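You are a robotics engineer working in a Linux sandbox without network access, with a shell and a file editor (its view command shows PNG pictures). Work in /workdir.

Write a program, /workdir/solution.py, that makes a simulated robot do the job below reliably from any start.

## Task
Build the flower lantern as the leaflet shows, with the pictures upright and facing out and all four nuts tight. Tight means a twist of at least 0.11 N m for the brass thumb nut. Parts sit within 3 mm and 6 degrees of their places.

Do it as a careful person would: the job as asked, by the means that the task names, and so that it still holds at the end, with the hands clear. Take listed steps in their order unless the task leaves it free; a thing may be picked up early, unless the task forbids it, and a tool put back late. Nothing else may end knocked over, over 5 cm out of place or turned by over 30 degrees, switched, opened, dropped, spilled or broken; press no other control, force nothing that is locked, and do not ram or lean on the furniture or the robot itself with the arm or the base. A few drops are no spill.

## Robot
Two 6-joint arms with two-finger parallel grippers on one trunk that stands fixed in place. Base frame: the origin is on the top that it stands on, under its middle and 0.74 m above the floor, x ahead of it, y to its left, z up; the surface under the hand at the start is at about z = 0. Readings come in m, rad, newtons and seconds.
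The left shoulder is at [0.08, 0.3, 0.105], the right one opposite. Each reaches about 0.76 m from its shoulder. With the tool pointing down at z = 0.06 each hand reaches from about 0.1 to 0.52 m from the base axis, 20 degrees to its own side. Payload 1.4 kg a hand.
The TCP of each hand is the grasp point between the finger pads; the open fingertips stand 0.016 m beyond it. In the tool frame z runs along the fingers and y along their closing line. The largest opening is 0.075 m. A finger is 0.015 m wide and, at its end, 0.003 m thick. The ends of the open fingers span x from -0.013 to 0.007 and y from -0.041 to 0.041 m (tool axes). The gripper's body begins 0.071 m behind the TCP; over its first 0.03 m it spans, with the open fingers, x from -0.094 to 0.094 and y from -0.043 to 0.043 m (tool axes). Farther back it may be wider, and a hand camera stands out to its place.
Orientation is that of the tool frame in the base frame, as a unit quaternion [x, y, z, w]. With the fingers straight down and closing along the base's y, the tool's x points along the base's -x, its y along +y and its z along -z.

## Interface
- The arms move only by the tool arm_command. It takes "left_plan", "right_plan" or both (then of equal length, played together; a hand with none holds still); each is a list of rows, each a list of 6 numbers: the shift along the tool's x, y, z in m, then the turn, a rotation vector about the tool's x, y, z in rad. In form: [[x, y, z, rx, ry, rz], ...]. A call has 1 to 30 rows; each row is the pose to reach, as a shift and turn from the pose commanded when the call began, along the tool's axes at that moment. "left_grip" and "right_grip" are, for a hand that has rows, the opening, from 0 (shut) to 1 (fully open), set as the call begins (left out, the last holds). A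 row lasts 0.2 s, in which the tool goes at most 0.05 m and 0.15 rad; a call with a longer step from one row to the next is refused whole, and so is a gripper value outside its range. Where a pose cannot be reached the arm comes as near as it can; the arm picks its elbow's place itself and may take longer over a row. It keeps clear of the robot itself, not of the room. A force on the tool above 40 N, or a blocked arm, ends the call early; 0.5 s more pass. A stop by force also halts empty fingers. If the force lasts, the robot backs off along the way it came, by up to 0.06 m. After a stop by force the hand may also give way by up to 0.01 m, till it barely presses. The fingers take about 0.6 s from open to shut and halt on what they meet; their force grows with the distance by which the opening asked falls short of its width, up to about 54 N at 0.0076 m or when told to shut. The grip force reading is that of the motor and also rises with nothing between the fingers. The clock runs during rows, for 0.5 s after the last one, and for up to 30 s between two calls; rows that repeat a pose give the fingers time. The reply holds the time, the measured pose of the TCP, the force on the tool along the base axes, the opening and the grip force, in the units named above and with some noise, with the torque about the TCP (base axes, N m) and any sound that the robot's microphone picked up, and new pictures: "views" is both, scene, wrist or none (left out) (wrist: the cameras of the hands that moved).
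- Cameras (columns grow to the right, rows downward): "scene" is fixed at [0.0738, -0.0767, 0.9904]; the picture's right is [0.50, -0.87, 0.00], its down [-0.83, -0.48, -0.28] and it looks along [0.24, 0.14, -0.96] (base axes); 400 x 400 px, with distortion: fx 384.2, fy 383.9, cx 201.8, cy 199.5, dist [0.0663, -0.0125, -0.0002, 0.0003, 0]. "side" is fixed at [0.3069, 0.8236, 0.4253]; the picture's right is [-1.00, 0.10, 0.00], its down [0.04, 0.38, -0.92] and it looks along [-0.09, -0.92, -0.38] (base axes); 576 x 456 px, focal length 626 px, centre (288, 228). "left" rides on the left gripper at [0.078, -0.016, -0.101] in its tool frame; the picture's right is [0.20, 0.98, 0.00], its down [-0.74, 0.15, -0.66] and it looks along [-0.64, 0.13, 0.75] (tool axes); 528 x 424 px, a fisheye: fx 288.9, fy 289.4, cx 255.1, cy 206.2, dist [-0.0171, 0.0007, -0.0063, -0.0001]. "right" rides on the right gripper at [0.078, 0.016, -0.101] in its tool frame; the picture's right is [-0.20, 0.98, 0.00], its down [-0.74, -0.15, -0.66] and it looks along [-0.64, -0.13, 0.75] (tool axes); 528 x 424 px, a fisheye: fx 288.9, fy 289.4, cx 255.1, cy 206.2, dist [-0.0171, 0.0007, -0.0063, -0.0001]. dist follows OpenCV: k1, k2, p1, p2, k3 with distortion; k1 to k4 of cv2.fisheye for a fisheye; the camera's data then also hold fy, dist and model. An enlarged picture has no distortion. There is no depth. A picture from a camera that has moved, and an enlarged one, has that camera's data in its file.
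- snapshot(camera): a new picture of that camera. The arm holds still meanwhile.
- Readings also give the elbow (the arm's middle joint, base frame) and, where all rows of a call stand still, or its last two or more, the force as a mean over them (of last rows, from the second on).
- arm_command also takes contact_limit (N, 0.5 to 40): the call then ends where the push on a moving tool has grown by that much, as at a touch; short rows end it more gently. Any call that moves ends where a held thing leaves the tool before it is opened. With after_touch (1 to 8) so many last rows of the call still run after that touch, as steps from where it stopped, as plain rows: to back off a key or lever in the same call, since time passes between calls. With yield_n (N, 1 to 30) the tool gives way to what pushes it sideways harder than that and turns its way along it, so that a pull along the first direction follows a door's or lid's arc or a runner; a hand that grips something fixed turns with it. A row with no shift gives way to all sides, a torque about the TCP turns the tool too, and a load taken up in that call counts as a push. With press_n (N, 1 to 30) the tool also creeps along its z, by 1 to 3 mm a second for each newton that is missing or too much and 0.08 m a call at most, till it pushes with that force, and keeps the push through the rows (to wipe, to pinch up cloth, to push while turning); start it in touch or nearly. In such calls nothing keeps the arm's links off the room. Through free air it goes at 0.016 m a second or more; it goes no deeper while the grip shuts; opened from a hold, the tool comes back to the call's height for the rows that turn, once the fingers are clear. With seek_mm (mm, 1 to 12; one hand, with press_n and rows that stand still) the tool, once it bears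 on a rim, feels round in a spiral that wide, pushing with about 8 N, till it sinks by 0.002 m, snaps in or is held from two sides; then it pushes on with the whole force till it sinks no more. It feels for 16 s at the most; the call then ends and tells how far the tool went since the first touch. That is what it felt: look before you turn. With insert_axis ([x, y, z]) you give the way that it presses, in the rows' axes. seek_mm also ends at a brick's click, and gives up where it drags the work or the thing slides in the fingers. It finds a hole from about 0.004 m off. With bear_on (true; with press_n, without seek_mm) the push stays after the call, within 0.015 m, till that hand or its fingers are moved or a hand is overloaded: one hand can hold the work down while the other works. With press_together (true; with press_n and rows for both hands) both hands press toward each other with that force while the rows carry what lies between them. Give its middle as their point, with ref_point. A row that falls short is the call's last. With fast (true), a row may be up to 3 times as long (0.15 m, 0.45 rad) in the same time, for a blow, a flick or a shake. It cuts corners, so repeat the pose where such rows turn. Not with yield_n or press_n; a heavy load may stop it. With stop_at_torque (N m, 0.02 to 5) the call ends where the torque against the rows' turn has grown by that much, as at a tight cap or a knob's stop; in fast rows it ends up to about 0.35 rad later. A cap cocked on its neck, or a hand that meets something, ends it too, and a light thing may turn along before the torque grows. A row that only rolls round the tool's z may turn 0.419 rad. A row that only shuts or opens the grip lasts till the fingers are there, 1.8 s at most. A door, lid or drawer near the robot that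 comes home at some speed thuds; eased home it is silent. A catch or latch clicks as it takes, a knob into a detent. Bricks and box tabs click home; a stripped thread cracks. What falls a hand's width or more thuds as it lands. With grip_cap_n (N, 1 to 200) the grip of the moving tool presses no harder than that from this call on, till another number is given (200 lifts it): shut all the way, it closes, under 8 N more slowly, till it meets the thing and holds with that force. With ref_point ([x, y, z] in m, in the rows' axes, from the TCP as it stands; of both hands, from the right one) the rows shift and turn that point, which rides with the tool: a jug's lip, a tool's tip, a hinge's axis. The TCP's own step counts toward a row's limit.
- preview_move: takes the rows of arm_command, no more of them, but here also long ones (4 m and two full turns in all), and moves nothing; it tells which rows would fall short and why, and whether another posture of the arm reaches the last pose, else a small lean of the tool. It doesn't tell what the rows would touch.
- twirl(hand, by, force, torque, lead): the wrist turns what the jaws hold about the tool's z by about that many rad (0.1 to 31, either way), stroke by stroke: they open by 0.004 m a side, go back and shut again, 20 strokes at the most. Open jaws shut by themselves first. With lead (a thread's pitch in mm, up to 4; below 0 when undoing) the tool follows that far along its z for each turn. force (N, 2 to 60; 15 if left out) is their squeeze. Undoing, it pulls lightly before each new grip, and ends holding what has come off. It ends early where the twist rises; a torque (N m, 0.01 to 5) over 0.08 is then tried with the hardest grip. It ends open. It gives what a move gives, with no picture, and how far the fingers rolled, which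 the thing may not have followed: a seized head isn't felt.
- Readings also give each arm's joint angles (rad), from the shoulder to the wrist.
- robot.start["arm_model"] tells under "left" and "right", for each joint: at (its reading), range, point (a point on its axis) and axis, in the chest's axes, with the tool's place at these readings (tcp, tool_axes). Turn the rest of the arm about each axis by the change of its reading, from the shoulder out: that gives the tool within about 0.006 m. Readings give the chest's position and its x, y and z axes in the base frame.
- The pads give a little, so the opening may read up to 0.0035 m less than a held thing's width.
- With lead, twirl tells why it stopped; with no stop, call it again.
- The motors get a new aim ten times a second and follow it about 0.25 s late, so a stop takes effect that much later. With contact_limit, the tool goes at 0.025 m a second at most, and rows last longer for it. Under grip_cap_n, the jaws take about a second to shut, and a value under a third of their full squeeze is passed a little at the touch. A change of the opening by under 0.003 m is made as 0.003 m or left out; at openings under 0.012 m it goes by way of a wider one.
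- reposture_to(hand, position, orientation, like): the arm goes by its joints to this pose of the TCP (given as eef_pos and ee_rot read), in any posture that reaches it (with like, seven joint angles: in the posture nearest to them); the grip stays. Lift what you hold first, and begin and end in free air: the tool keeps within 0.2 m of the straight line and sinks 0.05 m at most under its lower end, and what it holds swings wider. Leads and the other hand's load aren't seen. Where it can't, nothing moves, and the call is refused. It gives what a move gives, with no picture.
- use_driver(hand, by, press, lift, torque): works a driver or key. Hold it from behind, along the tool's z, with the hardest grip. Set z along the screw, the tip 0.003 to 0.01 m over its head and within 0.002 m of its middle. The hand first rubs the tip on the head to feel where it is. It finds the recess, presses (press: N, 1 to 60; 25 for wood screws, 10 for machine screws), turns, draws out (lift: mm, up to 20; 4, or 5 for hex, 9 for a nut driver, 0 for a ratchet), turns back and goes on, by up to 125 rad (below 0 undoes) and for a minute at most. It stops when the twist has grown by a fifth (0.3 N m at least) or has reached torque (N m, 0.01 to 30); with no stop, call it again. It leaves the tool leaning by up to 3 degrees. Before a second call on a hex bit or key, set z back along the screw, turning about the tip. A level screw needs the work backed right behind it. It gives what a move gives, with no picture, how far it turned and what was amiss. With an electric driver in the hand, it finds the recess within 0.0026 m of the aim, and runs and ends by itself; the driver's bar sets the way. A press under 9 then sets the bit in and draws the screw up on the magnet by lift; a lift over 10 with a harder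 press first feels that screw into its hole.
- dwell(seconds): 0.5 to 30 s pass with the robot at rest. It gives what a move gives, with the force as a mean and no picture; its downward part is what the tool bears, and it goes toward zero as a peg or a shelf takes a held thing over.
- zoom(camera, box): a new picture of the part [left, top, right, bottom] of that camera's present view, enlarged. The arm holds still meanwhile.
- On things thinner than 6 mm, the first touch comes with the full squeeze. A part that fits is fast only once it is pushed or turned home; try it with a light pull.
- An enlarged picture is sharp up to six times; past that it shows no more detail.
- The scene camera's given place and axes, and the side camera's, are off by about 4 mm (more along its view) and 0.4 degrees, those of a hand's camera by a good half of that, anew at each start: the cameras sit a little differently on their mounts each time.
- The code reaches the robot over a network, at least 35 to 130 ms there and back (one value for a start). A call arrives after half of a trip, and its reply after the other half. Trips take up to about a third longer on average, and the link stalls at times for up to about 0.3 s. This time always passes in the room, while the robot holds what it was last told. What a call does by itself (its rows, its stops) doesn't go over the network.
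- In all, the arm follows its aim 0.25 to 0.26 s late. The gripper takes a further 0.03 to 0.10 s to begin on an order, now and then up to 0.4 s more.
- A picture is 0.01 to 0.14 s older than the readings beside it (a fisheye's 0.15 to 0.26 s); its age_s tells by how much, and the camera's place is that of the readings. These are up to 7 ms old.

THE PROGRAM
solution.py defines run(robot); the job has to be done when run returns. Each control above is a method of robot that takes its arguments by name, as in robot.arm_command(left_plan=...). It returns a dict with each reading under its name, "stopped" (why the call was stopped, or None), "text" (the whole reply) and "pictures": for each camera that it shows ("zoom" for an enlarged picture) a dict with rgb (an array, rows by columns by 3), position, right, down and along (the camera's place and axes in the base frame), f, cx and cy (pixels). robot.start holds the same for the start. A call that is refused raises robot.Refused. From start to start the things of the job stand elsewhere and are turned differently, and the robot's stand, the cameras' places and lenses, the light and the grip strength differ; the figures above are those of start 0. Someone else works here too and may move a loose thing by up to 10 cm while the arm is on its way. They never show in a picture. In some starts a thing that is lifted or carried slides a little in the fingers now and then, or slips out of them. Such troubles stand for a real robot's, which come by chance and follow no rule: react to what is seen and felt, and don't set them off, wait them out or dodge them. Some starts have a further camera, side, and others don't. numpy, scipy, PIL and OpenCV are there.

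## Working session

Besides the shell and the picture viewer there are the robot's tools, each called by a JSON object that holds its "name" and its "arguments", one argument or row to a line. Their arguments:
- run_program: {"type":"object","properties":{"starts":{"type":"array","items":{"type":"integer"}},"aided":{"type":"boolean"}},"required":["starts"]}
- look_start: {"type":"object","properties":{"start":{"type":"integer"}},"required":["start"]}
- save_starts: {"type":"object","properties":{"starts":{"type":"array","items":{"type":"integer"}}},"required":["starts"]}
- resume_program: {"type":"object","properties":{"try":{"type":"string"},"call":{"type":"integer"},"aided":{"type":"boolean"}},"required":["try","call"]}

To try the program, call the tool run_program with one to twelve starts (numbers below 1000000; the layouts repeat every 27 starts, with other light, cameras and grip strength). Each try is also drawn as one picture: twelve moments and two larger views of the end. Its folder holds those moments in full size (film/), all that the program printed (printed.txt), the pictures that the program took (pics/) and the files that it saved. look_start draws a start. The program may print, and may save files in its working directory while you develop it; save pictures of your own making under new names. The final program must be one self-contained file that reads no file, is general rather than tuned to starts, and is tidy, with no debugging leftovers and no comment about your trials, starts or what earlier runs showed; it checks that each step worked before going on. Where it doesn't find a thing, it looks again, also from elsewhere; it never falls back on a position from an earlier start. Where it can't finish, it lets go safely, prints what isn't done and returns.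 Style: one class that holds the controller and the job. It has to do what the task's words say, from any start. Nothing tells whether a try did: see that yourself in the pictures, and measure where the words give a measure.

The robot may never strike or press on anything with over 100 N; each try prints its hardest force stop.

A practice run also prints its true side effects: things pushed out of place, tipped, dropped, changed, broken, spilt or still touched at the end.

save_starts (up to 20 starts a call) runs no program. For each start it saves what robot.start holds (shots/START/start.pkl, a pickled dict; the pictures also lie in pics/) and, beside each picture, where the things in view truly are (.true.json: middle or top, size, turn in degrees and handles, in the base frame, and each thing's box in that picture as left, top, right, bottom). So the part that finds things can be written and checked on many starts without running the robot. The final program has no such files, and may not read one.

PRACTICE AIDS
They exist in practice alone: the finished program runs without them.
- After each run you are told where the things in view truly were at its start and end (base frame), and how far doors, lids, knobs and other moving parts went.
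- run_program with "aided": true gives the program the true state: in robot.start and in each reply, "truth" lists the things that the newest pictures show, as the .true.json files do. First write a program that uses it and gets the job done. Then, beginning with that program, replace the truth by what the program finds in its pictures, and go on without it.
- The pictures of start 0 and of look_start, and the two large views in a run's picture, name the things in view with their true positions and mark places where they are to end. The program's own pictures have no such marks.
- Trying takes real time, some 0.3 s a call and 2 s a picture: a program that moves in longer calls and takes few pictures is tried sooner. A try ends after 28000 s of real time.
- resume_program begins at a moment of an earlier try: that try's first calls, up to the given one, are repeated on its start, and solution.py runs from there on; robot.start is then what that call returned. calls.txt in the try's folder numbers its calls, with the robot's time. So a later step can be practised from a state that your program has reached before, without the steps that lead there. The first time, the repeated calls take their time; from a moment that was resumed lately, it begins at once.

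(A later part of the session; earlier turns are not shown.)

```bash
cd /workdir/dev && cat p5_job.py p7_top.py
```

```text
    # ------------------------------------------------------------------ keeping track of things

    def refit(self, arm, thing, views, doubt, at=None):
        """Locates a thing anew, within some doubt of where it was. Returns whether it was seen there."""
        at = thing.pose if at is None else at
        fit = self.fit(thing, views, at, doubt + carried(self.eye_cov(arm), (at - self.eye(arm))[:3, 3]))
        if fit.share >= SEEN:
            thing.pose = fit.pose
            if thing.state == "placed":
                thing.on_base = inverse(self.base.pose) @ fit.pose
        return fit.share >= SEEN

    def refit_lantern(self, arm, views, shift=0.001):
        """Locates the lantern anew by its base and, once that is on, its frame. Returns whether it was seen."""
        seen = False
        for part in self.placed("frame") + [self.base]:
            on_base = inverse(self.base.pose) @ part.pose
            standing = pose([*self.base.pose[:2, 3], MAT_TOP], Z * yaw_of(self.base.pose)) @ on_base
            for doubt in [0.4 * MM] if seen else [shift, shift + 0.004, shift + 0.01]:
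                if self.refit(arm, part, views, flat(doubt, doubt / 0.06), standing):
                    part.on_base, seen = on_base, True
                    self.put(self.base, part.pose @ inverse(on_base))
                    break
        return seen

    def view_lantern(self, arm, *subjects, shift=0.001):
        """Looks at the lantern and at some points, and locates it. Returns the pictures."""
        views = self.look(arm, *subjects or [place(self.base.pose, prism(square(BASE), 0, ROD_TOP))])
        if not self.refit_lantern(arm, views, shift):
            raise Trouble("the lantern is not where it was", self.base)
        return views

    def holds(self, arm):
        return arm.held is not None and arm.opening > HANDLING[arm.held.kind].width * 0.8 - MM

    def check_hold(self, arm):
        if not self.holds(arm):
            raise Trouble(f"the {arm.held.kind} is not in the fingers")

    def held_pose(self, arm):
        return self.tool(arm) @ arm.in_hand

    def fit_held(self, arm, views, shifts, angles, sunk=0.0):
        """Fits the held thing, with doubts in millimetres and degrees in the plane of the pads and out of it."""
        tool = self.tool(arm)
        at = pose(sunk * unit(tool[:3, 1] * tool[2, 1] - Z)) @ self.eye(arm) @ arm.in_eye
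        doubt = spread(np.take(shifts, [0, 1, 0]) * MM, np.take(angles, [1, 0, 1]) * DEG, tool)
        return self.fit(arm.held, views, at, carried(doubt, at[:3, 3] - place(tool, Z * 0.005)))

    def refit_held(self, arm, views):
        """Measures how the held thing lies in the fingers, where it may have slid."""
        self.check_hold(arm)
        stayed = self.fit_held(arm, views, (0.3, 0.08), (0.3, 0.05))
        depth = place(self.held_pose(arm), arm.held.shape.corners)[:, 2].max() - place(self.tool(arm), Z * FINGER_END)[2]
        slides = np.arange(-0.004, depth, 0.004) if stayed.share < 0.8 else [0.0]
        slid = max((self.fit_held(arm, views, (2.5, 0.08), (3, 0.05), sunk) for sunk in slides), key=lambda fit: fit.share)
        best = slid if slid.share > stayed.share + 0.06 and slid.count > 30 else stayed
        if best.share < 0.3 and best.count > 30:
            raise Trouble(f"the {arm.held.kind} is not seen in the fingers")
        arm.in_hand = inverse(self.tool(arm)) @ best.pose
        if best is slid:
            arm.in_eye = inverse(self.eye(arm)) @ best.pose

    # ------------------------------------------------------------------ taking and letting go

    def park(self, arm):
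        """Takes a hand out of the way of the other one and of the scene camera."""
        if abs(arm.q - PARKED).max() > 0.1:
            self.travel(arm, self.tool(arm, PARKED))

    def call_up(self, arm):
        """Makes an arm the one that works."""
        self.park(next(other for other in self.arms.values() if other is not arm))
        self.working = arm
        if arm.anchors < ANCHORS:
            self.calibrate(arm)

    def take(self, plan):
        """Comes down on a thing, located once more from close by, and grips it."""
        arm, thing, how = plan.arm, plan.thing, HANDLING[plan.thing.kind]
        self.call_up(arm)
        in_stand, before = thing.kind == "panel" and thing.state == "loose", thing.pose
        top = self.above(arm, plan.start @ plan.grasp, how.rise)
        lookouts = [pose(-back * in_stand * before[:3, 1]) @ top for back in (0.04, 0.03, 0.02, 0.01, 0.0)]
        self.travel(arm, self.reachable(arm, lookouts), how.gape)
        if thing.state == "placed":
            self.view_lantern(arm)
        elif not self.relocate(thing, self.look(arm, place(before, thing.shape.corners)), self.guesses(thing.kind, before),
                               carried(self.eye_cov(arm), (before - self.eye(arm))[:3, 3])):
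            raise Trouble(f"the {thing.kind} is not where it was", thing)
        start = min(thing.pose @ how.turns @ inverse(before) @ plan.start, key=lambda at: np.linalg.norm(gap(at, plan.start)[3:]))
        if np.linalg.norm(gap(start, plan.start)[3:]) > 12 * DEG:
            raise Trouble(f"the {thing.kind} lies otherwise than it seemed")
        target = start @ plan.grasp
        if not (self.settle(arm, self.above(arm, target, how.rise), np.array([2, 2, 4]) * MM)
                and self.glide(arm, target, stride=0.01, hold=0)):
            raise Trouble(f"the {arm.name} hand does not get to the {thing.kind}")
        self.settle(arm, target, np.array([0.8, 0.8, 1.2]) * MM, tries=5)
        if np.linalg.norm((self.tool(arm) - target)[:3, 3]) > 0.005:
            raise Trouble(f"the {arm.name} hand is held up on its way down to the {thing.kind}")
        arm.held, arm.in_hand = thing, inverse(plan.grasp)
        thing.home, thing.tries, thing.shape = start, 0, SHAPES[thing.kind]
        if in_stand:
            self.holder("stand", start)
        self.grip(arm, 0, how.force, rows=4)
        self.check_hold(arm)
        views = self.look(arm, place(start, thing.shape.corners))
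        arm.in_eye = inverse(self.eye(arm)) @ self.tool(arm) @ centred(inverse(self.tool(arm)) @ start, plan.grasp)
        fit = self.fit_held(arm, views, (0.4, 0.8), (0.25, 0.6))
        if fit.share >= SEEN:
            arm.in_eye = inverse(self.eye(arm)) @ fit.pose
        arm.in_hand = inverse(self.tool(arm)) @ self.eye(arm) @ arm.in_eye

    def withdraw(self, arm, height):
        """Raises the fingertips straight up."""
        tops = [self.above(arm, self.tool(arm), height, lean) for lean in (2, 3, 1, 4, 0, 6, -2)]
        self.glide(arm, self.reachable(arm, tops))

    def lift(self, arm):
        """Lifts what a hand has taken clear of where it stood."""
        arm.held.state = "held"
        self.withdraw(arm, 0.025)
        self.check_hold(arm)

    def release(self, arm, rise=True):
        """Opens the fingers and rises from what they held."""
        how, arm.held = HANDLING[arm.held.kind], None
        self.grip(arm, how.width + ROOM)
        if rise:
            self.withdraw(arm, how.rise)

    def guesses(self, kind, at):
        """The shapes and poses that a loose thing may have if it seems to be at some pose, each with its doubt."""
        if kind == "panel":
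            return [(SHAPES[rack], at, flat(0.005, 4 * DEG)) for rack in RACKS]
        if kind == "base":
            poses = [(at, flat(0.006, 5 * DEG))]
        elif kind == "frame":
            poses = [(at, spread([0.004, 0.004, 0.003], np.array([2.5, 2.5, 4]) * DEG))]
        elif kind == "roof":
            poses = [(at, flat(0.004, 4 * DEG))] + [(at @ spin(2, yaw * DEG), spread([0.004, 0.004, 0.002], np.array([6, 6, 10]) * DEG))
                                                    for yaw in (0, 30, -30)]
        elif kind == "post":
            poses = [(at @ spin(2, yaw * DEG), flat(0.003, 10 * DEG)) for yaw in ((0, 30, -30) if at[2, 2] > 0.7 else (0,))]
        else:
            middle = place(at, Z * (NUT_MIDDLE if kind == "nut" else CANDLE_H / 2))
            floor = pose([*middle[:2], self.floor(middle)])
            poses = [(floor @ resting(kind, tilt), flat(0.004, 0.1 * DEG)) for tilt in ((0, np.pi) if kind == "nut" else (0,))]
            poses += [(floor @ spin(2, yaw * DEG) @ resting(kind, np.pi / 2), flat(0.004, 15 * DEG)) for yaw in range(0, 360, 45)]
        return [(SHAPES[kind], at, doubt) for at, doubt in poses]

    def relocate(self, thing, views, guesses, blur=0.0):
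        """Takes the best fit from some guesses for a thing's pose. Returns whether it was seen."""
        fits = [(self.fit(thing, views, at, doubt + blur), thing.shape) for thing.shape, at, doubt in guesses]
        best, thing.shape = max(fits, key=lambda entry: entry[0].share)
        self.put(thing, best.pose)
        return best.share >= SEEN and best.count > 30

    def set_down(self, arm, end):
        """Carries the held thing over a pose, lowers it there and lets go."""
        thing = arm.held
        self.travel(arm, pose(Z * 0.03) @ end @ inverse(arm.in_hand))
        self.refit_held(arm, self.look(arm, place(self.held_pose(arm), thing.shape.corners)))
        for attempt in range(5 if thing.kind in ("post", "panel") else 0):
            shifted = end @ pose(Y * (0, 1, -1, 2, -2)[attempt] * 0.7 * MM)
            if self.enter(arm, np.array([pose(Z * (STAND_H + 0.003)), pose(Z * 0.005)]) @ shifted, [0 * Z], (0.5, 0.4, 1.5)) < 0.003:
                break
        self.lower(arm, end, 0, stride=0.008)
        self.settle(arm, end @ inverse(arm.in_hand), np.array([3, 3, 1]) * MM, tries=3)
        thing.pose, thing.state, thing.seat = self.held_pose(arm), "loose", None
        self.release(arm)

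    def set_aside(self, plan):
        """Takes a loose thing and sets it down as planned, where it falls onto its nearest side or end."""
        thing = plan.thing
        self.take(plan)
        self.lift(plan.arm)
        self.set_down(plan.arm, plan.end)
        middle = place(thing.pose, Z * NUT_MIDDLE)
        floor = pose([*middle[:2], self.floor(middle)], Z * np.arctan2(-thing.pose[0, 1], thing.pose[1, 1]))
        thing.pose = floor @ resting("nut", np.round(tilt_of(thing.pose) / (np.pi / 2)) * np.pi / 2)

    def steer(self, plan):
        """Slides the lantern over the mat, holding it by one of its parts."""
        arm, handle = plan.arm, plan.thing
        self.take(plan)
        self.drag(arm, pose(Z * 0.0015) @ plan.bases @ handle.on_base @ inverse(arm.in_hand))
        self.put(self.base, level(self.held_pose(arm) @ inverse(handle.on_base)))
        self.release(arm)
        self.view_lantern(arm, shift=0.003)

    # ------------------------------------------------------------------ fitting parts into the lantern

    def sight(self, arm, seat):
        """Measures the held part and its seat in the same pictures. Returns the seat's pose."""
        part = arm.held
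        corners = place(self.held_pose(arm), part.shape.corners)
        views = self.view_lantern(arm, np.r_[corners, corners - Z * 0.025])
        self.refit_held(arm, views)
        goal = self.base.pose @ seat
        if part.kind == "panel":
            posts = sorted(self.placed("post"), key=lambda post: np.linalg.norm(post.pose[:3, 3] - goal[:3, 3]))[:2]
            ends = []
            for post in posts:
                self.refit(arm, post, views, flat(0.4 * MM, DEG), self.base.pose @ post.seat)
                inward = max((X, Y, -X, -Y), key=lambda axis: (post.pose[:3, :3] @ axis) @ (goal - post.pose)[:3, 3])
                ends.append(place(post.pose, inward * (CORE + POST) / 4 + Z * POST_H))
            along = (ends[1] - ends[0]) * np.sign((ends[1] - ends[0]) @ goal[:3, 0])
            goal = pose([*np.mean(ends, 0)[:2], goal[2, 3]], Z * np.arctan2(along[1], along[0]))
        return goal

    def lower(self, arm, goal, height, **options):
        """Moves the held part to a height over a goal."""
        self.glide(arm, pose(Z * height) @ goal @ inverse(arm.in_hand), **options)

    def enter(self, arm, way, points, within):
        """Lines some points of the held part up at the first pose of a way, and follows it. Returns how far they lag."""
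        way, points = way @ inverse(arm.in_hand), place(arm.in_hand, points)
        if not self.settle(arm, way[0], np.array(within) * MM, points, way[0] @ arm.in_hand):
            return np.inf
        self.glide(arm, *way[1:], stride=0.003, lead=0.8)
        return (place(self.tool(arm), points) - place(way[-1], points))[:, 2].max()

    def pass_gate(self, arm, goal, gate):
        """Lowers the held part into a mouth that lies at some height over its goal. Returns whether it went in."""
        kind, how = arm.held.kind, HANDLING[arm.held.kind]
        if kind != "panel":
            points = prism(square(SPAN), 0, 0)[::2] if kind == "frame" else [0 * Z]
            way, within = np.array([pose(Z * (gate + 0.0025)), pose(Z * (gate - 0.0055))]) @ goal, 0.5 * how.play / MM
            return self.enter(arm, way, points, (within, within, 1.5)) < 0.003 + 0.1 * how.rest
        side = np.sign(arm.in_hand[0, 0])
        corner = X * side * PANEL / 2

        def tilted(*stops):
            return np.array([goal @ pose(corner + X * side * out * MM + Z * (gate - depth * MM), Y * side * tilt * DEG)
                             @ pose(-corner) for tilt, out, depth in stops])

        return (self.enter(arm, tilted((6, -1.5, -2.5), (6, -1.5, 5.5)), [corner], (1, 0.25, 1.5)) < 0.003 and
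                self.enter(arm, tilted((6, -0.5, 5.5), (6, 2, 6), (2, 2, 7), (0, 1, 8)), [-corner], (2, 0.3, 1.5)) < 0.003)

    def sink(self, arm, goal, *heights):
        """Lets the held part down by stages to some heights over its goal. Returns whether it followed."""
        for height in heights:
            self.lower(arm, goal, height, stride=0.008)
            if self.stopped or (self.held_pose(arm) - goal)[2, 3] > max(height, 0) + 0.004:
                return False
        return True

    def insert(self, arm, seat):
        """Carries the held part over its seat and down into it, looking before each mouth and at the end."""
        part, how, misses = arm.held, HANDLING[arm.held.kind], 0

        def over(goal, height, aside=0.0):
            return pose(Z * height) @ goal @ inverse(arm.in_hand) @ pose(Y * arm.side * aside)

        heights = how.drop + np.linspace(how.spare, -0.004, 6)
        self.travel(arm, self.reachable(arm, [over(self.base.pose @ seat, height, how.aside) for height in heights]))
        for _ in range(16):
            goal = self.sight(arm, seat)
            off = place(self.held_pose(arm), part.shape.corners) - place(goal, part.shape.corners)
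            height, astray = off[:, 2].max(), np.linalg.norm(off[:, :2].mean(0))
            if height < how.rest + 0.002 and astray < 0.003:
                return
            gates = [gate for gate in how.gates if gate < height + 0.0025]
            if astray > 0.005:
                clear = how.gates[0] + 0.007
                self.glide(arm, pose(Z * max(clear - off[:, 2].min(), 0)) @ self.tool(arm),
                           over(goal, clear + MM, how.aside), over(goal, clear), stride=0.005)
            elif not gates:
                self.lower(arm, goal, how.rest - 0.004)
            else:
                dither = unit((goal - self.eye(arm))[:3, 3] * [1, 1, 0]) * how.play * (0, 0, 1, -1, 2, -2)[misses % 6]
                if not (self.pass_gate(arm, pose(dither) @ goal, gates[0]) and (gates[0] < 0.01 or self.sink(
                        arm, goal, *[gates[0] - 0.018] * (gates[0] > 0.03), gates[1] + 0.005 if gates[1:] else -0.001))):
                    misses, up = misses + 1, gates[0] + 0.008 - (self.held_pose(arm) - goal)[2, 3]
                    self.glide(arm, pose(Z * max(up, 0.004)) @ self.tool(arm), stride=0.005)
        raise Trouble(f"the {part.kind} does not go into its place")

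    def install(self, plan):
        """Takes a part unless it is held, puts it in its seat, lets go and checks that it is there."""
        arm, part, how = plan.arm, plan.thing, HANDLING[plan.thing.kind]
        seat = inverse(self.base.pose) @ plan.end
        if not arm.held:
            self.take(plan)
            self.lift(arm)
        self.call_up(arm)
        part.seat, part.tries = seat, part.tries + 1
        self.insert(arm, seat)
        part.state, part.on_base = "placed", pose(Z * how.rest) @ seat
        self.put(self.base, self.base.pose)
        self.release(arm, rise=part.kind != "nut")
        views = self.view_lantern(arm, place(part.pose, part.shape.corners))
        if not self.refit(arm, part, views, spread(0.7 * MM, DEG)):
            raise Trouble(f"the {part.kind} is not seen in its place", part)

    # ------------------------------------------------------------------ the nuts

    def swing(self, arm, tools, width):
        """Sets the fingers and then swings the tool briskly through some poses. Returns the twist left in the wrist."""
        q = self.aim(arm, tools)
        q += arm.bias + STICTION * np.tanh(np.diff(np.r_[[arm.q], q], axis=0) / 0.01)
        corners = np.r_[[self.joints(arm, arm.command)], q]
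        self.follow(arm, corners, stride=0.14, hold=0, width=width, fast=True, grip_cap_n=200)
        return abs(self.joints(arm, arm.command) - arm.q)[5] * STIFFNESS[5]

    def tighten(self, arm, tool, press):
        """Turns a seated nut with the hardest grip, pressing the lantern onto the mat. Returns the greatest twist."""
        self.grip(arm, 0, rows=3)
        inward = unit((self.base.pose - tool)[:3, 3] * [1, 1, 0])
        start, axis, twists = self.tool(arm), pose(place(tool, [-0.001, 0, 0.011])), [0.0]
        for angle in np.arange(0, 50, 5) * DEG:
            q = self.aim(arm, axis @ spin(2, -angle) @ inverse(axis) @ start)
            slope = np.array([gap(self.forward(arm, q), self.forward(arm, q + step)) for step in 1e-5 * np.eye(6)]) / 1e-5
            if not self.follow(arm, [q + slope[:, :3] @ (press * (0.1 * inward - Z)) / STIFFNESS], hold=0):
                break
            twists.append(-arm.side * (q - arm.q)[5] * STIFFNESS[5])
            if twists[-1] > TWIST_AIM or (max(twists) > TWIST_FIRM and twists[-1] < max(twists) - 0.01):
                break
        self.twists = twists
        self.follow(arm, [arm.q])
        self.grip(arm, 2 * NUT + ROOM)
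        return max(twists)

    def run_down(self, arm, stroke, height):
        """Turns a nut with a light grip for up to three strokes. Returns how many of them went freely."""
        rows, pitch = stroke.tools, THREAD_PITCH * stroke.angle / (2 * np.pi)
        for count in range(3):
            rows = pose(-Z * pitch * (height > (count + 1) * pitch)) @ rows
            twist = self.swing(arm, rows[1:], 2 * NUT - 0.0037)
            if self.stopped or arm.opening < arm.width + 0.7 * MM or twist > TWIST_SEATED and height < (count + 1) * pitch + 1.5 * MM:
                self.grip(arm, 2 * NUT + ROOM)
                return count
            self.swing(arm, rows[-2::-1], 2 * NUT + ROOM)
        return 3

    def screw(self, arm, nut):
        """Runs a nut down its rod, stroke by stroke, and tightens it once it resists or sinks no further."""
        before, strokes, slips, twists = np.inf, 3, 0, []
        for _ in range(24):
            views = self.view_lantern(arm, place(nut.pose, nut.shape.corners), shift=0.002)
            rod = self.base.pose @ nut.seat
            guess = pose(Z * np.clip((nut.pose - rod)[2, 3], 0, NUT_START)) @ rod
            if not self.refit(arm, nut, views, spread([0.4 * MM, 0.4 * MM, MM], 0.1 * DEG), guess):
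                raise Trouble("a nut is not seen on its rod", nut)
            height = max((nut.pose - rod)[2, 3], 0.0)
            stroke = self.plan_stroke(arm, np.r_[nut.pose[:2, 3], rod[2, 3] + height])
            if not stroke or len(twists) == len(PRESSES) or slips > 3:
                break
            rows = stroke.tools
            self.glide(arm, *rows[:np.argmin([np.linalg.norm(gap(self.tool(arm), row)) for row in rows]) + 1][::-1], width=2 * NUT + ROOM)
            if height < 1.5 * MM and (strokes < 3 or height > before - 0.15 * MM):
                self.settle(arm, rows[1], np.array([0.7, 0.7, 1.5]) * MM, tries=4)
                twists.append(self.tighten(arm, rows[1], PRESSES[len(twists)]))
                nut.tight = twists[-1] > TWIST_ENOUGH or np.sum(np.array(twists) > TWIST_FIRM) > 1
                if nut.tight:
                    return self.withdraw(arm, 0.03)
                before, strokes = np.inf, 3 * (twists[-1] < TWIST_SEATED)
            else:
                before, strokes = height, self.run_down(arm, stroke, height)
                slips += strokes < 3 and height > 3 * MM
                nut.on_base = pose(Z * max(height - strokes * THREAD_PITCH * stroke.angle / (2 * np.pi), 0)) @ nut.seat
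                self.put(self.base, self.base.pose)
        raise Trouble("a nut does not become tight")

    # ------------------------------------------------------------------ the job

    def fasten(self, nut):
        """Screws a nut tight, with the hand that is at work if that does it about as well as the other."""
        axis = (self.base.pose @ nut.seat)[:3, 3] + Z * NUT_START
        strokes = [stroke for arm in self.arms.values() if (stroke := self.plan_stroke(arm, axis))]
        if not strokes:
            raise Trouble("a nut cannot be turned where it is")
        stroke = max(strokes, key=lambda stroke: stroke.pace * (1.5 if stroke.arm is self.working else 1))
        arm, tool = stroke.arm, stroke.tools[len(stroke.tools) // 2]
        self.call_up(arm)
        if np.linalg.norm((self.tool(arm) - tool)[:3, 3]) > 0.02:
            self.travel(arm, self.above(arm, tool, 0.02), HANDLING["nut"].gape)
        self.screw(arm, nut)

    def put_back(self, arm):
        """Sets the held thing down where it was taken from."""
        thing = arm.held
        self.call_up(arm)
        self.set_down(arm, thing.home)
        thing.state = "lost"

    def advance(self, kind):
        """Takes the next step toward having all parts of a kind in the lantern."""
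        if self.lost("base"):
            raise Trouble("the lantern's base is not found")
        for arm in self.arms.values():
            if arm.held:
                plan = arm.held.seat is not None and arm.held.tries < 3 and self.plan_seating_held(arm)
                return self.install(plan) if plan else self.put_back(arm)
        for nut in self.placed("nut"):
            if not nut.tight:
                return self.fasten(nut)
        for part in sorted(self.loose(kind), key=lambda thing: thing.pose[0, 3]):
            if kind == "nut" and tilt_of(part.pose) > 30 * DEG:
                plan = self.plan_tipping(part)
                if plan:
                    return self.set_aside(plan)
                continue
            plan = self.plan_seating(part)
            awkward = not plan or plan.cost > (AWKWARD.get(kind, 9) if self.placed("panel") else 9)
            if not self.steered and (awkward or kind == "nut" and self.overreach(self.base.pose[:3, 3]) > 0.025):
                steering = self.plan_steering(part)
                if steering:
                    self.steered = True
                    return self.steer(steering)
            if plan:
                self.steered = False
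                return self.install(plan)
        raise Trouble(f"no {kind} can be brought to its place")

    def undone(self):
        """The kinds of parts that are not all in place yet, or not tight, in the leaflet's order."""
        return [kind for kind in HANDLING
                if sum(kind != "nut" or part.tight for part in self.placed(kind)) < COUNTS[kind]]

    def make_safe(self, trouble):
        """After a failed step: lets go of what has not been lifted, takes the hand clear, and notes what is lost."""
        arm = self.working
        if arm and arm.held and not (arm.held.state == "held" and self.holds(arm)):
            thing = arm.held
            thing.pose = self.held_pose(arm) if thing.state == "held" else thing.pose
            (self.base if thing.state == "placed" else thing).state = "lost"
            self.release(arm, rise=False)
        elif arm and not arm.held and arm.width < 2 * NUT:
            self.grip(arm, 2 * NUT + ROOM)
        if trouble.lost:
            trouble.lost.state = "lost"
        for candle in self.placed("candle") if self.lost("base") and len(self.placed("panel")) < 3 else []:
            candle.state = "lost"
        if arm:
            arm.shunned.append(self.joints(arm, arm.command))
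            self.rise(arm)

    def build(self):
        """Goes through the leaflet's steps; after one that fails, it goes on from what is then seen."""
        self.find_mat()
        attempts = collections.Counter()
        while self.undone():
            stage = sum(1 + part.tight for part in self.placed())
            attempts[stage] += 1
            for arm in self.arms.values():
                arm.shunned *= attempts[stage] > 1
            if attempts[stage] > ATTEMPTS:
                raise Trouble("the same step keeps failing")
            try:
                if self.lost():
                    self.survey()
                for kind in self.undone()[:1]:
                    self.advance(kind)
            except Trouble as trouble:
                print("Trying again:", trouble)
                self.make_safe(trouble)

    def clear_away(self):
        """Puts back whatever is held and takes both hands away."""
        for arm in sorted(self.arms.values(), key=lambda arm: arm is not self.working):
            try:
                if arm.held:
                    self.put_back(arm)
                self.park(arm)
            except Trouble:
                if arm.held:
                    self.release(arm, rise=False)
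                self.rise(arm)

    def run(self):
        try:
            self.build()
        except (Trouble, self.robot.Refused) as trouble:
            print("Giving up:", trouble)
        self.clear_away()
        print("Not done: " + ", ".join(self.undone()) if self.undone() else "The lantern is built.")


def run(robot):
    LanternBuilder(robot).run()
```

```bash
cd /workdir/dev && cat p1_arm.py p4_plan.py
```

```text
    # ------------------------------------------------------------------ kinematics and the arms' errors

    @staticmethod
    def forward(arm, q):
        """The tool's poses for joint angles."""
        q, s = np.moveaxis(q, -1, 0), arm.side
        return (pose(FOOT * [1, s, 1]) @ spin(2, -s * q[0]) @ pose(X * SHOULDER) @ spin(1, q[1]) @ pose(Z * UPPER)
                @ spin(1, q[2] - BEND) @ pose(Z * FORE) @ spin(1, q[3] + BEND) @ pose(Z * WRIST)
                @ spin(0, -s * (q[4] - np.pi / 2)) @ spin(2, -s * q[5]) @ pose(TOOL))

    @staticmethod
    def joints(arm, tools):
        """The joint angles for tool poses; beyond the arm's reach, the elbow's is out of range."""
        s = arm.side
        x, y, z = np.moveaxis(tools[..., :3, 3] - tools[..., :3, :3] @ TOOL - FOOT * [1, s, 1], -1, 0)
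        swing = np.arctan2(y, x)
        rest = spin(2, -swing) @ tools
        pitch, sway = np.arctan2(rest[..., 0, 2], rest[..., 2, 2]) % (2 * np.pi), -np.arcsin(np.clip(rest[..., 1, 2], -1, 1))
        rest = spin(0, -sway) @ spin(1, -pitch) @ rest
        out, up = np.hypot(x, y) - SHOULDER - WRIST * np.sin(pitch), z - WRIST * np.cos(pitch)
        elbow = np.arccos(np.clip((out ** 2 + up ** 2 - UPPER ** 2 - FORE ** 2) / (2 * UPPER * FORE), -1, 1))
        shoulder = np.arctan2(out, up) - np.arctan2(FORE * np.sin(elbow), UPPER + FORE * np.cos(elbow))
        elbow = elbow + BEND
        return np.stack([-s * swing, shoulder, elbow, pitch - shoulder - elbow, np.pi / 2 - s * sway,
                         -s * np.arctan2(rest[..., 1, 0], rest[..., 0, 0])], -1)

    def slack(self, arm, q):
        """How far joint angles are from their stops, and from folding the hand onto the arm's foot or upper arm."""
        tools, upper = self.forward(self.arms["left"], q * [0, 1, 1, 1, 1, 1]), spin(1, q[..., 1])[..., :3, 2]
        true = q + self.joint_error(arm, q, arm.error)
        slack = np.min([q - Q_MIN, Q_MAX - q, true - Q_MIN + OVERTRAVEL, Q_MAX + OVERTRAVEL - true], axis=0).min(-1)
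        for centre, radius in HAND_BALLS:
            point = (tools @ centre)[..., :3] - FOOT
            from_foot, point = point - Z * np.clip(point[..., 2:], -FOOT[2], 0), point - X * SHOULDER
            from_arm = point - upper * np.clip((point * upper).sum(-1, keepdims=True), 0, UPPER)
            slack = np.minimum(slack, 3 * (np.linalg.norm([from_foot, from_arm], axis=-1).min(0) - radius))
        return slack

    @staticmethod
    def joint_error(arm, q, error):
        pitches = np.cumsum(q[..., 1:4], -1) - [0, BEND, 0]
        levers = np.cumsum((np.sin(pitches) * [UPPER, FORE, 0.15])[..., ::-1], -1)[..., ::-1]
        total = error[OFFSET] + error[GAIN] * (q - Q_USUAL) + error[LASH] * arm.lash + error[PLAY]
        total[..., 1:4] += error[SAG] * (levers - [0.3, 0.27, 0.03])
        return total

    @staticmethod
    def foot_error(arm, error):
        foot = FOOT * [1, arm.side, 1]
        return pose(foot + error[FOOT_ERROR][:3], error[FOOT_ERROR][3:]) @ pose(-foot)

    def tool(self, arm, q=None, error=None):
        """Where the tool truly is, now or at other readings."""
        q, error = arm.q if q is None else q, arm.error if error is None else error
        return self.foot_error(arm, error) @ self.forward(arm, q + self.joint_error(arm, q, error))

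    def eye(self, arm, error=None):
        """Where a hand's camera truly is."""
        error = arm.error if error is None else error
        return self.tool(arm, error=error) @ arm.mount @ pose(error[MOUNT][:3], error[MOUNT][3:])

    def aim(self, arm, tools):
        """The readings at which the tool truly has these poses."""
        q = self.joints(arm, inverse(self.foot_error(arm, arm.error)) @ tools)
        return q - self.joint_error(arm, q - self.joint_error(arm, q, arm.error), arm.error)

    def eye_slope(self, arm):
        eye = self.eye(arm)
        return np.array([gap(eye, self.eye(arm, arm.error + step)) for step in 1e-5 * np.eye(len(arm.error))]).T / 1e-5

    def eye_cov(self, arm):
        slope = self.eye_slope(arm)
        return slope @ arm.cov @ slope.T

    def learn(self, arm, eye, information):
        """Updates an arm's error model with a measured pose of its camera (an iterated Kalman step)."""
        before, noise = arm.error, inverse(information + np.eye(6)) + spread(0.05 * MM, 0.02 * DEG)
        for _ in range(2):
            slope = self.eye_slope(arm)
            gain = arm.cov @ slope.T @ inverse(slope @ arm.cov @ slope.T + noise)
            arm.error = before + gain @ (gap(self.eye(arm), eye) + slope @ (arm.error - before))
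        cov = arm.cov - gain @ slope @ arm.cov
        arm.cov = (cov + cov.T) / 2

    def set_reading(self, arm, read):
        """Takes a new reading of the tool; the joints' play is forgotten as they move."""
        arm.read, q = read, self.joints(arm, read)
        if arm.q is not None:
            keep = np.ones(len(arm.error))
            keep[PLAY] = np.exp(-np.maximum(abs(q - arm.q) - 0.001, 0) / 0.15 - 0.002)
            arm.error = arm.error * keep
            arm.cov = arm.cov * np.outer(keep, keep) + np.diag((1 - keep ** 2) * ERROR_SIZES ** 2)
            arm.lash = np.clip(arm.lash + (q - arm.q) / np.maximum(-arm.error[LASH], BACKLASH), -1, 1)
        arm.q = q

    # ------------------------------------------------------------------ moving

    def take_readings(self, reply):
        for name, arm in self.arms.items():
            self.set_reading(arm, pose(reply[name + "_eef_pos"], Rotation.from_quat(reply[name + "_ee_rot"]).as_matrix()))
            arm.opening, arm.force, arm.torque = (np.array(reply[f"{name}_{key}"]) for key in ("opening", "contact_force", "torque"))

    def send(self, arm, reads, width=None, **options):
        """Commands a row of poses, given as readings. Returns whether the robot went through with them."""
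        if width is not None:
            arm.width = min(width, FULL_OPENING)
            options[arm.name + "_grip"] = arm.width / FULL_OPENING
        for first in range(0, len(reads), 30):
            steps = inverse(arm.command) @ reads[first:first + 30]
            rows = np.c_[steps[:, :3, 3], Rotation.from_matrix(steps[:, :3, :3]).as_rotvec()]
            reply = self.robot.arm_command(**{arm.name + "_plan": rows.tolist()}, **options)
            self.take_readings(reply)
            self.stopped = bool(reply["stopped"]) or "out of reach" in reply["text"]
            if self.stopped:
                self.restart(arm, reply[arm.name + "_joint angles"])
                return False
            arm.command = reads[first:first + 30][-1]
        return True

    def restart(self, arm, posture):
        """After a move that was cut short: commands the pose that the tool has, from which the next rows count."""
        arm.command, arm.bias = arm.read, np.zeros(6)
        with contextlib.suppress(self.robot.Refused):
            self.take_readings(self.robot.reposture_to(
                hand=arm.name, position=arm.read[:3, 3].tolist(), like=[float(angle) for angle in posture],
                orientation=Rotation.from_matrix(arm.read[:3, :3]).as_quat().tolist()))

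    def follow(self, arm, corners, stride=0.045, hold=1, **options):
        """Moves along straight lines between joint angles, in rows no longer than a stride."""
        path, most = [self.joints(arm, arm.command)], 0.435 if options.get("fast") else 0.135
        for corner in np.clip(corners, Q_MIN + 0.003, Q_MAX - 0.003):
            count = 1
            while True:
                leg = np.linspace(path[-1], corner, count + 1)
                reads = self.forward(arm, leg)
                turns = Rotation.from_matrix(reads[:-1, :3, :3].transpose(0, 2, 1) @ reads[1:, :3, :3]).magnitude()
                longest = max(np.linalg.norm(np.diff(reads[:, :3, 3], axis=0), axis=1).max() / stride, turns.max() / most)
                if longest <= 1:
                    break
                count = max(count + 1, int(count * longest))
            path += list(leg[1:])
        return self.send(arm, self.forward(arm, np.array(path[1:] + path[-1:] * hold)), **options)

    def glide(self, arm, *targets, stride=0.015, lead=1.0, **options):
        """Moves the tool along straight lines, leading each joint by what its backlash and friction hold back."""
        stops = [self.tool(arm), *targets]
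        path = self.aim(arm, np.concatenate([line(a, b, stride, 0.11) for a, b in itertools.pairwise(stops)]))
        if self.slack(arm, path).min() < -0.004:
            raise Trouble("a pose is out of reach")
        way = np.tanh((np.diff(np.r_[[arm.q], path], axis=0) * (len(path) / 0.0015)) ** 3)
        arm.goal = path[-1] + (arm.lash - way[-1]) * arm.error[LASH]
        path += (arm.lash - way) * arm.error[LASH] + lead * STICTION * way + arm.bias
        return self.follow(arm, path, **options)

    def settle(self, arm, target, within, points=((0, 0, 0),), axes=np.eye(4), tries=10):
        """Repeats a move till some points of the tool frame are in place, within a length along each axis.

        Returns whether they came near, and were not held up by something.
        """
        def miss():
            return np.linalg.norm((place(self.tool(arm), points) - place(target, points)) @ axes[:3, :3] / within, axis=1).max()

        bias = arm.bias
        for attempt in range(tries):
            if miss() < 1 + attempt / tries:
                return True
            self.glide(arm, target, lead=0.6, hold=0)
            arm.bias = np.clip(arm.bias + 0.3 * np.clip(arm.goal - arm.q, -0.005, 0.005), -0.02, 0.02)
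        if miss() > 3:
            arm.bias = bias
        return miss() <= 3

    def drag(self, arm, targets):
        """Moves the tool through some poses against friction, leading each joint by as much as it has lagged."""
        lead, stops = np.zeros(6), [self.tool(arm), *targets]
        path = self.aim(arm, np.concatenate([line(a, b, 0.012, 0.2) for a, b in itertools.pairwise(stops)]))
        for q in [*path, path[-1], path[-1]]:
            if not self.follow(arm, [q + lead], stride=0.008, hold=0):
                return
            lead = np.clip(lead + 0.6 * (q - arm.q), -DRAG_TORQUES / STIFFNESS, DRAG_TORQUES / STIFFNESS)
        self.follow(arm, [arm.q])

    def grip(self, arm, width, force=200, rows=2):
        """Opens or shuts the fingers where they are."""
        self.send(arm, np.array([arm.command] * rows), width, grip_cap_n=force)

    # ------------------------------------------------------------------ keeping clear

    def floor(self, points):
        """The height of the mat, or of the bare top, under some points."""
        return MAT_TOP * (abs(place(inverse(self.mat), points)[..., :2]) < MAT_HALF).all(-1)

    def obstacles(self, skip=()):
        """Points on everything that stands in the way."""
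        clouds = [place(thing.pose, thing.shape.dots) for thing in self.things
                  if thing.state not in ("held", "lost") and not any(thing is other for other in skip)]
        return np.concatenate(clouds + [POLE, self.ceiling])

    def clearance(self, parts, cloud, floor=True):
        """The least distance of shapes, each at a row of poses, from a cloud of points, the floor and the leaflet."""
        least = 0.03
        for shape, poses in parts:
            corners = shape.corners @ poses[:, :3, :3].transpose(0, 2, 1) + poses[:, None, :3, 3]
            on_mat = place(inverse(self.mat), corners)
            over = (abs(on_mat[..., :2]) < MAT_HALF + 0.003).all(-1)
            leaflet = (MAT_HALF[0] + LEAFLET_GAP - on_mat[..., 0]) * np.cos(LEAFLET_LEAN) + corners[..., 2] * np.sin(LEAFLET_LEAN)
            least = min(least, leaflet.min(), (corners[..., 2] - over * MAT_TOP).min() + (0.002 if floor else 0.03))
            for at, low, high in zip(poses, corners.min(1) - least, corners.max(1) + least):
                near = cloud[((cloud > low) & (cloud < high)).all(1)]
                if len(near):
                    local = np.c_[(near - at[:3, 3]) @ at[:3, :3], np.ones(len(near))].T
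                    least = min(least, *((planes @ local).max(0).min() for planes in shape.solids))
                if least < 0:
                    return least
        return least

    def hand_clearance(self, arm, tools, cloud, width=None):
        """The clearance of a hand at a row of poses, with what it holds unless another opening is given."""
        parts = [(gripper_shape(arm.side, round((arm.opening if width is None else width) / MM)), tools)]
        if arm.held and width is None:
            parts.append((arm.held.shape, tools @ arm.in_hand))
        return self.clearance(parts, cloud)

    def route(self, arm, goal, width):
        """The corners of the shortest way to some joint angles through a roadmap, keeping clear of everything.

        Only near its ends may the way be as narrow as they are. A held thing, which may slide, gets more room.
        """
        ends, cloud = np.array([arm.q, goal]), self.obstacles()
        heights = np.array([0.02, 0.04, 0.07, 0.1, 0.14, 0.2])
        raised = self.aim(arm, np.concatenate([pose(Z * height) @ self.tool(arm, ends) for height in heights]))
        swung = np.concatenate([ends - np.eye(6)[1] * height / 0.33 for height in heights])
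        high = np.c_[ends[:, 0], np.tile(PARKED[1:], (2, 1))]
        plain = np.r_[ends, raised, swung, high, (high + ends) / 2, (high + swung[-4:-2]) / 2]
        scattered = np.repeat(swung, 6, axis=0) + self.rng.normal(size=(6 * len(swung), 6)) * [0.12, 0.1, 0.15, 0.2, 0.15, 0.2]
        margins, tips = (0.024, 0.014, 0.005)[not arm.held:], self.tool(arm, ends)[:, :2, 3]
        for margin, nodes in itertools.product(margins, (plain, np.r_[plain, scattered])):
            room = np.array([self.hand_clearance(arm, self.tool(arm, q)[None], cloud, width) for q in nodes])
            nodes = nodes[np.r_[True, True, ((room > margin) & (self.slack(arm, nodes) > 0.01))[2:]]]
            lengths, free = np.linalg.norm((nodes[:, None] - nodes) * LEVERS, axis=2) + 0.02, set()

            def is_free(i, j):
                leg = np.linspace(nodes[i], nodes[j], int(lengths[i, j] / 0.008))
                tools, slack = self.tool(arm, leg), self.slack(arm, leg)
                away = np.linalg.norm(tools[:, None, :2, 3] - tips, axis=2)
                enough = np.minimum((room[:2] - 0.001 + 0.15 * np.maximum(away - 0.015, 0)).min(1), margin)
                return slack.min() >= min(slack[0], slack[-1], 0) and all(
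                    self.hand_clearance(arm, tools[k, None], cloud, width) >= enough[k] for k in self.rng.permutation(len(leg)))

            for _ in range(400):
                before, way = dijkstra(lengths, indices=1, return_predecessors=True)[1], [0]
                if before[0] < 0:
                    break
                while way[-1] != 1:
                    way.append(before[way[-1]])
                for i, j in itertools.pairwise(way):
                    if (i, j) not in free and not is_free(i, j):
                        lengths[i, j] = lengths[j, i] = 0
                        break
                    free.add((i, j))
                else:
                    return nodes[way[1:]]
        raise Trouble(f"the {arm.name} hand finds no free way")

    def travel(self, arm, target, width=None):
        """Goes to a pose round everything that stands in the way."""
        goal = self.aim(arm, target)
        if self.slack(arm, goal) < 0:
            raise Trouble("a pose is out of reach")
        if not self.follow(arm, self.route(arm, goal, width) + arm.bias, width=width) or abs(arm.q - goal).max() > 0.1:
            raise Trouble(f"the {arm.name} hand was stopped on its way")

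    # ------------------------------------------------------------------ planning

    def loose(self, kind):
        return [thing for thing in self.things if thing.kind == kind and thing.state == "loose"]

    def placed(self, kind=None):
        return [thing for thing in self.things if thing.state == "placed" and kind in (None, thing.kind)]

    def free_seats(self, kind):
        """Where the missing parts of a kind belong, in the frame of the lantern's base."""
        top = POCKET_FLOOR + POST_H
        first = dict(candle=pose(Z * RECESS_FLOOR), post=pose([SPAN / 2, SPAN / 2, POCKET_FLOOR]),
                     panel=pose([0, -SPAN / 2, PLATE]), frame=pose(Z * top),
                     nut=pose([SPAN / 2, SPAN / 2, top + FRAME_T]), roof=pose(Z * (top + FRAME_T - LIP_H)))[kind]
        return np.array([seat for seat in spin(2, np.arange(COUNTS[kind]) * np.pi / 2) @ first
                         if all(np.linalg.norm((seat - part.seat)[:3, 3]) > 0.01 for part in self.placed(kind))])

    def free_spots(self, thing):
        """Some places for setting a thing down: the roomiest on the mat, and the one where it is."""
        spots = place(self.mat, MAT_SPOTS[(abs(MAT_SPOTS[:, :2]) < MAT_HALF - 0.025).all(1)])
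        room = np.minimum(KDTree(self.obstacles([thing])[:, :2]).query(spots[:, :2])[0], 0.07)
        picks = [np.r_[thing.pose[:2, 3], self.floor(thing.pose[:3, 3])]]
        for spot in spots[np.argsort(0.05 * spots[:, 0] - room)][:np.sum(room > 0.03)]:
            if len(picks) < 20 and np.linalg.norm(spot - picks, axis=1).min() > 0.035:
                picks.append(spot)
        return np.array([pose(spot) for spot in picks])

    @staticmethod
    def above(arm, tools, height, lean=2.0):
        """Poses over some others, the fingertips straight up, the hand leaning outward as the wrist needs it."""
        tips = tools[..., :3, 3] + tools[..., :3, 2] * FINGER_END
        outward = unit((tips - FOOT * [1, arm.side, 1]) * [1, 1, 0])
        leans = Rotation.from_rotvec(np.cross(outward, Z).reshape(-1, 3) * lean * height).as_matrix()
        raised = tools.copy()
        raised[..., :3, :3] = leans.reshape(*tips.shape, 3) @ tools[..., :3, :3]
        raised[..., :3, 3] = tips + Z * height - raised[..., :3, 2] * FINGER_END
        return raised

    def reachable(self, arm, tools):
        """The first of some poses that an arm reaches with ease, or else the one that it reaches best."""
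        return tools[np.argmax(np.minimum(self.slack(arm, self.aim(arm, np.array(tools))), 0.02))]

    def strain(self, arm, tools, rise=0.0, drop=0.0):
        """A cost for coming down to poses: low where the joints are well within their ranges and no step has just failed."""
        q = self.aim(arm, np.array([tools, self.above(arm, pose(Z * drop) @ tools, rise)]))
        slack = self.slack(arm, q).min(0)
        cost = 0.06 / (abs(slack) + 0.02) + 0.25 * abs(q[0, ..., 5]) + 0.4 * (not arm.anchors)
        cost = cost + sum(np.exp(-((q[0] - failed) ** 2).sum(-1) / 0.15) for failed in arm.shunned)
        return np.where(slack > 0.025, cost, np.inf)

    def crowding(self, arm, tool, top, cloud, width):
        """A cost for how near an open hand comes to things between two poses."""
        room = self.hand_clearance(arm, np.r_[[tool], line(tool, top, 0.012)], cloud, width)
        return max(0.0, 0.006 / room - 0.75) if room > 0.002 else np.inf

    def plan(self, thing, starts, ends, drop, grasps, costs, start_costs=0.0, end_costs=0.0):
        """The best way to bring a thing from one of some like poses to one of some others; or None."""
        how, options = HANDLING[thing.kind], []
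        for arm in self.arms.values():
            take = self.strain(arm, starts @ grasps[:, None], how.rise) + start_costs
            give = self.strain(arm, ends @ grasps[:, None], drop=drop) + end_costs
            total = costs[:, None, None] + take[:, :, None] + give[:, None]
            options += [(total[g, s, e], arm.name, g, s, e) for g, s, e in np.argwhere(np.isfinite(total))]
        cloud, best = self.obstacles([thing]), None

        @functools.lru_cache(maxsize=None)
        def crowding(name, g, index, giving):
            arm, tool = self.arms[name], (ends if giving else starts)[index] @ grasps[g]
            if giving:
                return self.crowding(arm, tool, pose(Z * drop) @ tool, cloud, how.width + ROOM)
            return self.crowding(arm, tool, self.above(arm, tool, how.rise), cloud, how.gape)

        for cost, name, g, s, e in sorted(options):
            if best and cost >= best.cost:
                break
            for index, giving in ((s, False), (e, True)):
                cost += crowding(name, g, index, giving) if np.isfinite(cost) else 0
            if cost < (best.cost if best else np.inf):
                best = Record(cost=cost, thing=thing, arm=self.arms[name], grasp=grasps[g], start=starts[s], end=ends[e])
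        return best

    def plan_upright(self, thing, goals, drop):
        """The best way to bring a thing that stands upright to one of some poses; or None."""
        how = HANDLING[thing.kind]
        ends = (goals[:, None] @ how.turns).reshape(-1, 4, 4)
        starts = thing.pose @ how.turns
        plan = self.plan(thing, starts, ends, drop, how.grasps, how.costs)
        if thing.kind == "nut" and (not plan or plan.cost > 3.5):
            askew = [pose(Z * (NUT_MIDDLE + MM), X * angle * DEG) @ pose(-Z * NUT_MIDDLE) for angle in (0, 7, -7, 14, -14)]
            plan = self.plan(thing, np.concatenate([starts @ tilt for tilt in askew]), ends, drop, how.grasps, how.costs,
                             np.repeat([0, 0.7, 0.7, 1.6, 1.6], len(starts)))
        return plan

    def plan_seating(self, thing):
        return self.plan_upright(thing, self.base.pose @ self.free_seats(thing.kind), HANDLING[thing.kind].drop)

    def plan_seating_held(self, arm):
        """The best seat for the part that a hand holds, as it now lies in the fingers; or None."""
        how, cloud = HANDLING[arm.held.kind], self.obstacles()
        ends = (self.base.pose @ self.free_seats(arm.held.kind)[:, None] @ how.turns).reshape(-1, 4, 4)
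        tools = ends @ inverse(arm.in_hand)
        costs = self.strain(arm, tools, drop=how.drop - 0.004)
        for i in np.flatnonzero(np.isfinite(costs)):
            costs[i] += self.crowding(arm, tools[i], pose(Z * how.drop) @ tools[i], cloud, how.width + ROOM)
        return Record(cost=costs.min(), thing=arm.held, arm=arm, end=ends[costs.argmin()]) if np.isfinite(costs.min()) else None

    def plan_tipping(self, nut):
        """The best way to tip a nut a quarter turn toward upright, or else to lay it where that can be done; or None.

        The hand leans one way as it takes the nut and the other way as it lets go; the nut falls the last degrees.
        """
        def grasps(tilt, leans):
            return inverse(resting("nut", tilt)) @ np.array([
                grasp((0.0025 * (lean < -20), 0), heading * DEG, lean * DEG, 0.002) for heading, lean in leans])

        how, cloud = HANDLING["nut"], self.obstacles([nut])
        tipping, plain = [(0, -32), (180, 47)], list(itertools.product((0, 180), range(-20, 35, 10)))
        tilt = np.pi if tilt_of(nut.pose) > 135 * DEG else np.pi / 2
        floor = pose([*place(nut.pose, Z * NUT_MIDDLE)[:2], self.floor(nut.pose[:3, 3])])
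        headings = how.turns if tilt == np.pi else spin(2, [np.arctan2(nut.pose[1, 2], nut.pose[0, 2])])
        starts, spots = floor @ headings @ resting("nut", tilt), (self.free_spots(nut)[:, None] @ how.turns).reshape(-1, 4, 4)
        next_time = np.full(len(spots), np.inf)
        for arm, held in itertools.product(self.arms.values(), grasps(np.pi / 2, tipping)):
            tools = spots @ resting("nut", np.pi / 2) @ held
            costs = self.strain(arm, tools, how.rise)
            for i in np.flatnonzero(costs < np.minimum(next_time, 2.5)):
                if self.clearance([(gripper_shape(arm.side, 40), tools[i:i + 1])], cloud, floor=False) > 0.012:
                    next_time[i] = costs[i]
        return (self.plan(nut, starts, pose(Z * 0.002) @ spots @ resting("nut", tilt - 79 * DEG), 0.03, grasps(tilt, tipping),
                          np.zeros(2), end_costs=np.minimum(next_time, 5) * (tilt == np.pi))
                or self.plan(nut, starts, spots @ resting("nut", tilt), 0.03, grasps(tilt, plain), np.zeros(len(plain)),
                             end_costs=next_time))

    @staticmethod
    def overreach(points):
        """How far some points lie beyond the range in which an arm turns the lantern's nuts with ease."""
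        feet = np.array([FOOT[:2] * [1, side] for side in HANDS.values()])
        return np.maximum(np.linalg.norm(points[..., None, :2] - feet, axis=-1).min(-1) - EASY_REACH, 0)

    def plan_steering(self, part):
        """How best to move the lantern, by a part of it, so that it suits the next part; or None.

        It is drawn away from that part and toward an arm; for a panel it is also turned till its empty sides can be reached.
        """
        middle, turning = self.base.pose[:3, 3], part.kind == "panel"
        shifts = np.array(list(itertools.product(*[np.arange(-12, 13) * 0.005] * 2, [0])))
        cloud = place(inverse(self.base.pose), self.obstacles([self.base, *self.placed()]))[:, :2]
        room = KDTree(cloud).query(shifts[:, :2], p=2 if turning else np.inf)[0] - BASE * (0.71 if turning else 0.5)
        centres = place(level(self.base.pose), shifts)
        room = np.minimum(room, (MAT_HALF - 0.07 - abs(place(inverse(self.mat), centres)[:, :2])).min(1))
        others = np.array([thing.pose[:3, 3] for thing in (self.loose("nut") if turning else []) + [part]])
        apart = np.minimum(np.linalg.norm(centres[:, None] - others, axis=2), 0.15).min(1)
        centre = centres[np.argmax(3 * np.minimum(room, 0.008) + 0.3 * apart - 0.2 * self.overreach(centres)
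                                   - 0.04 * np.linalg.norm(shifts, axis=1))]
        if not turning and np.linalg.norm(centre - middle) < 0.012:
            return None
        half = 20 * turning
        bases = pose(centre) @ spin(2, np.arange(-half, half + 1) * 10 * DEG) @ pose(-middle) @ self.base.pose
        costs = 0.02 * abs(np.arange(-half, half + 1))
        if turning:
            how = HANDLING["panel"]
            tools = bases[:, None, None] @ self.free_seats("panel")[:, None] @ how.grasps
            seating = np.min([(self.strain(arm, tools, drop=how.drop) + self.strain(arm, part.pose @ how.grasps, how.rise)
                               + how.costs).min(2) for arm in self.arms.values()], axis=0)
            costs = costs + np.minimum(seating, seating.min() + 4).sum(1)
        best = None
        for handle, arm in itertools.product(self.placed("frame") or self.placed("panel") or self.placed("post"), self.arms.values()):
            how, cloud = HANDLING[handle.kind], self.obstacles([handle])
            grasps = (how.turns[:, None] @ how.grasps).reshape(-1, 4, 4)
            strain = self.strain(arm, bases[:, None] @ handle.on_base @ grasps, how.rise)
            strain[half] = np.maximum(strain[half], self.strain(arm, handle.pose @ grasps, how.rise))
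            worst = np.r_[np.maximum.accumulate(strain[half::-1])[:0:-1], np.maximum.accumulate(strain[half:])]
            total = costs[:, None] + 0.4 * (worst + np.tile(how.costs, len(how.turns))) + 1.5 * (not arm.anchors)
            for g in np.argsort(total.min(0)):
                end, tool = np.argmin(total[:, g]), handle.pose @ grasps[g]
                if total[end, g] >= (best.cost if best else np.inf):
                    break
                cost = total[end, g] + self.crowding(arm, tool, self.above(arm, tool, how.rise), cloud, how.gape)
                if cost < (best.cost if best else np.inf):
                    best = Record(cost=cost, thing=handle, arm=arm, grasp=grasps[g], start=handle.pose,
                                  bases=bases[np.linspace(half, end, abs(end - half) + 1).round().astype(int)])
        return best

    def plan_stroke(self, arm, axis):
        """The clockwise turn of the tool round a nut on its rod that runs it down the fastest; or None.

        Its rows are spaced so that no joint moves fast enough to take the fingers off the nut's axis.
        """
        radial, best = axis - FOOT * [1, arm.side, 1], None
        headings = np.arctan2(radial[1], radial[0]) + np.arange(120, -121, -2.5) * DEG
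        for lean in range(0, 34, 3):
            tools = pose(axis) @ spin(2, headings) @ grasp((0, 0), 0, lean * DEG, 0.0045)
            q = self.aim(arm, tools)
            lengths = (abs(np.gradient(q, axis=0)) / STROKE_STEPS).max(1)
            runs, count = ndimage.label((self.slack(arm, q) > 0.035) & (lengths < 0.3))
            for inside in (np.flatnonzero(runs == run + 1) for run in range(count)):
                angle, reached = headings[inside[0]] - headings[inside[-1]], np.cumsum(lengths[inside])
                pace = angle / (reached[-1] + 6)
                if angle > 60 * DEG and (not best or pace > best.pace):
                    rows = np.searchsorted(reached, np.linspace(reached[0], reached[-1], int(reached[-1]) + 2))
                    best = Record(arm=arm, pace=pace, angle=angle, tools=tools[inside[rows]])
        return best
```

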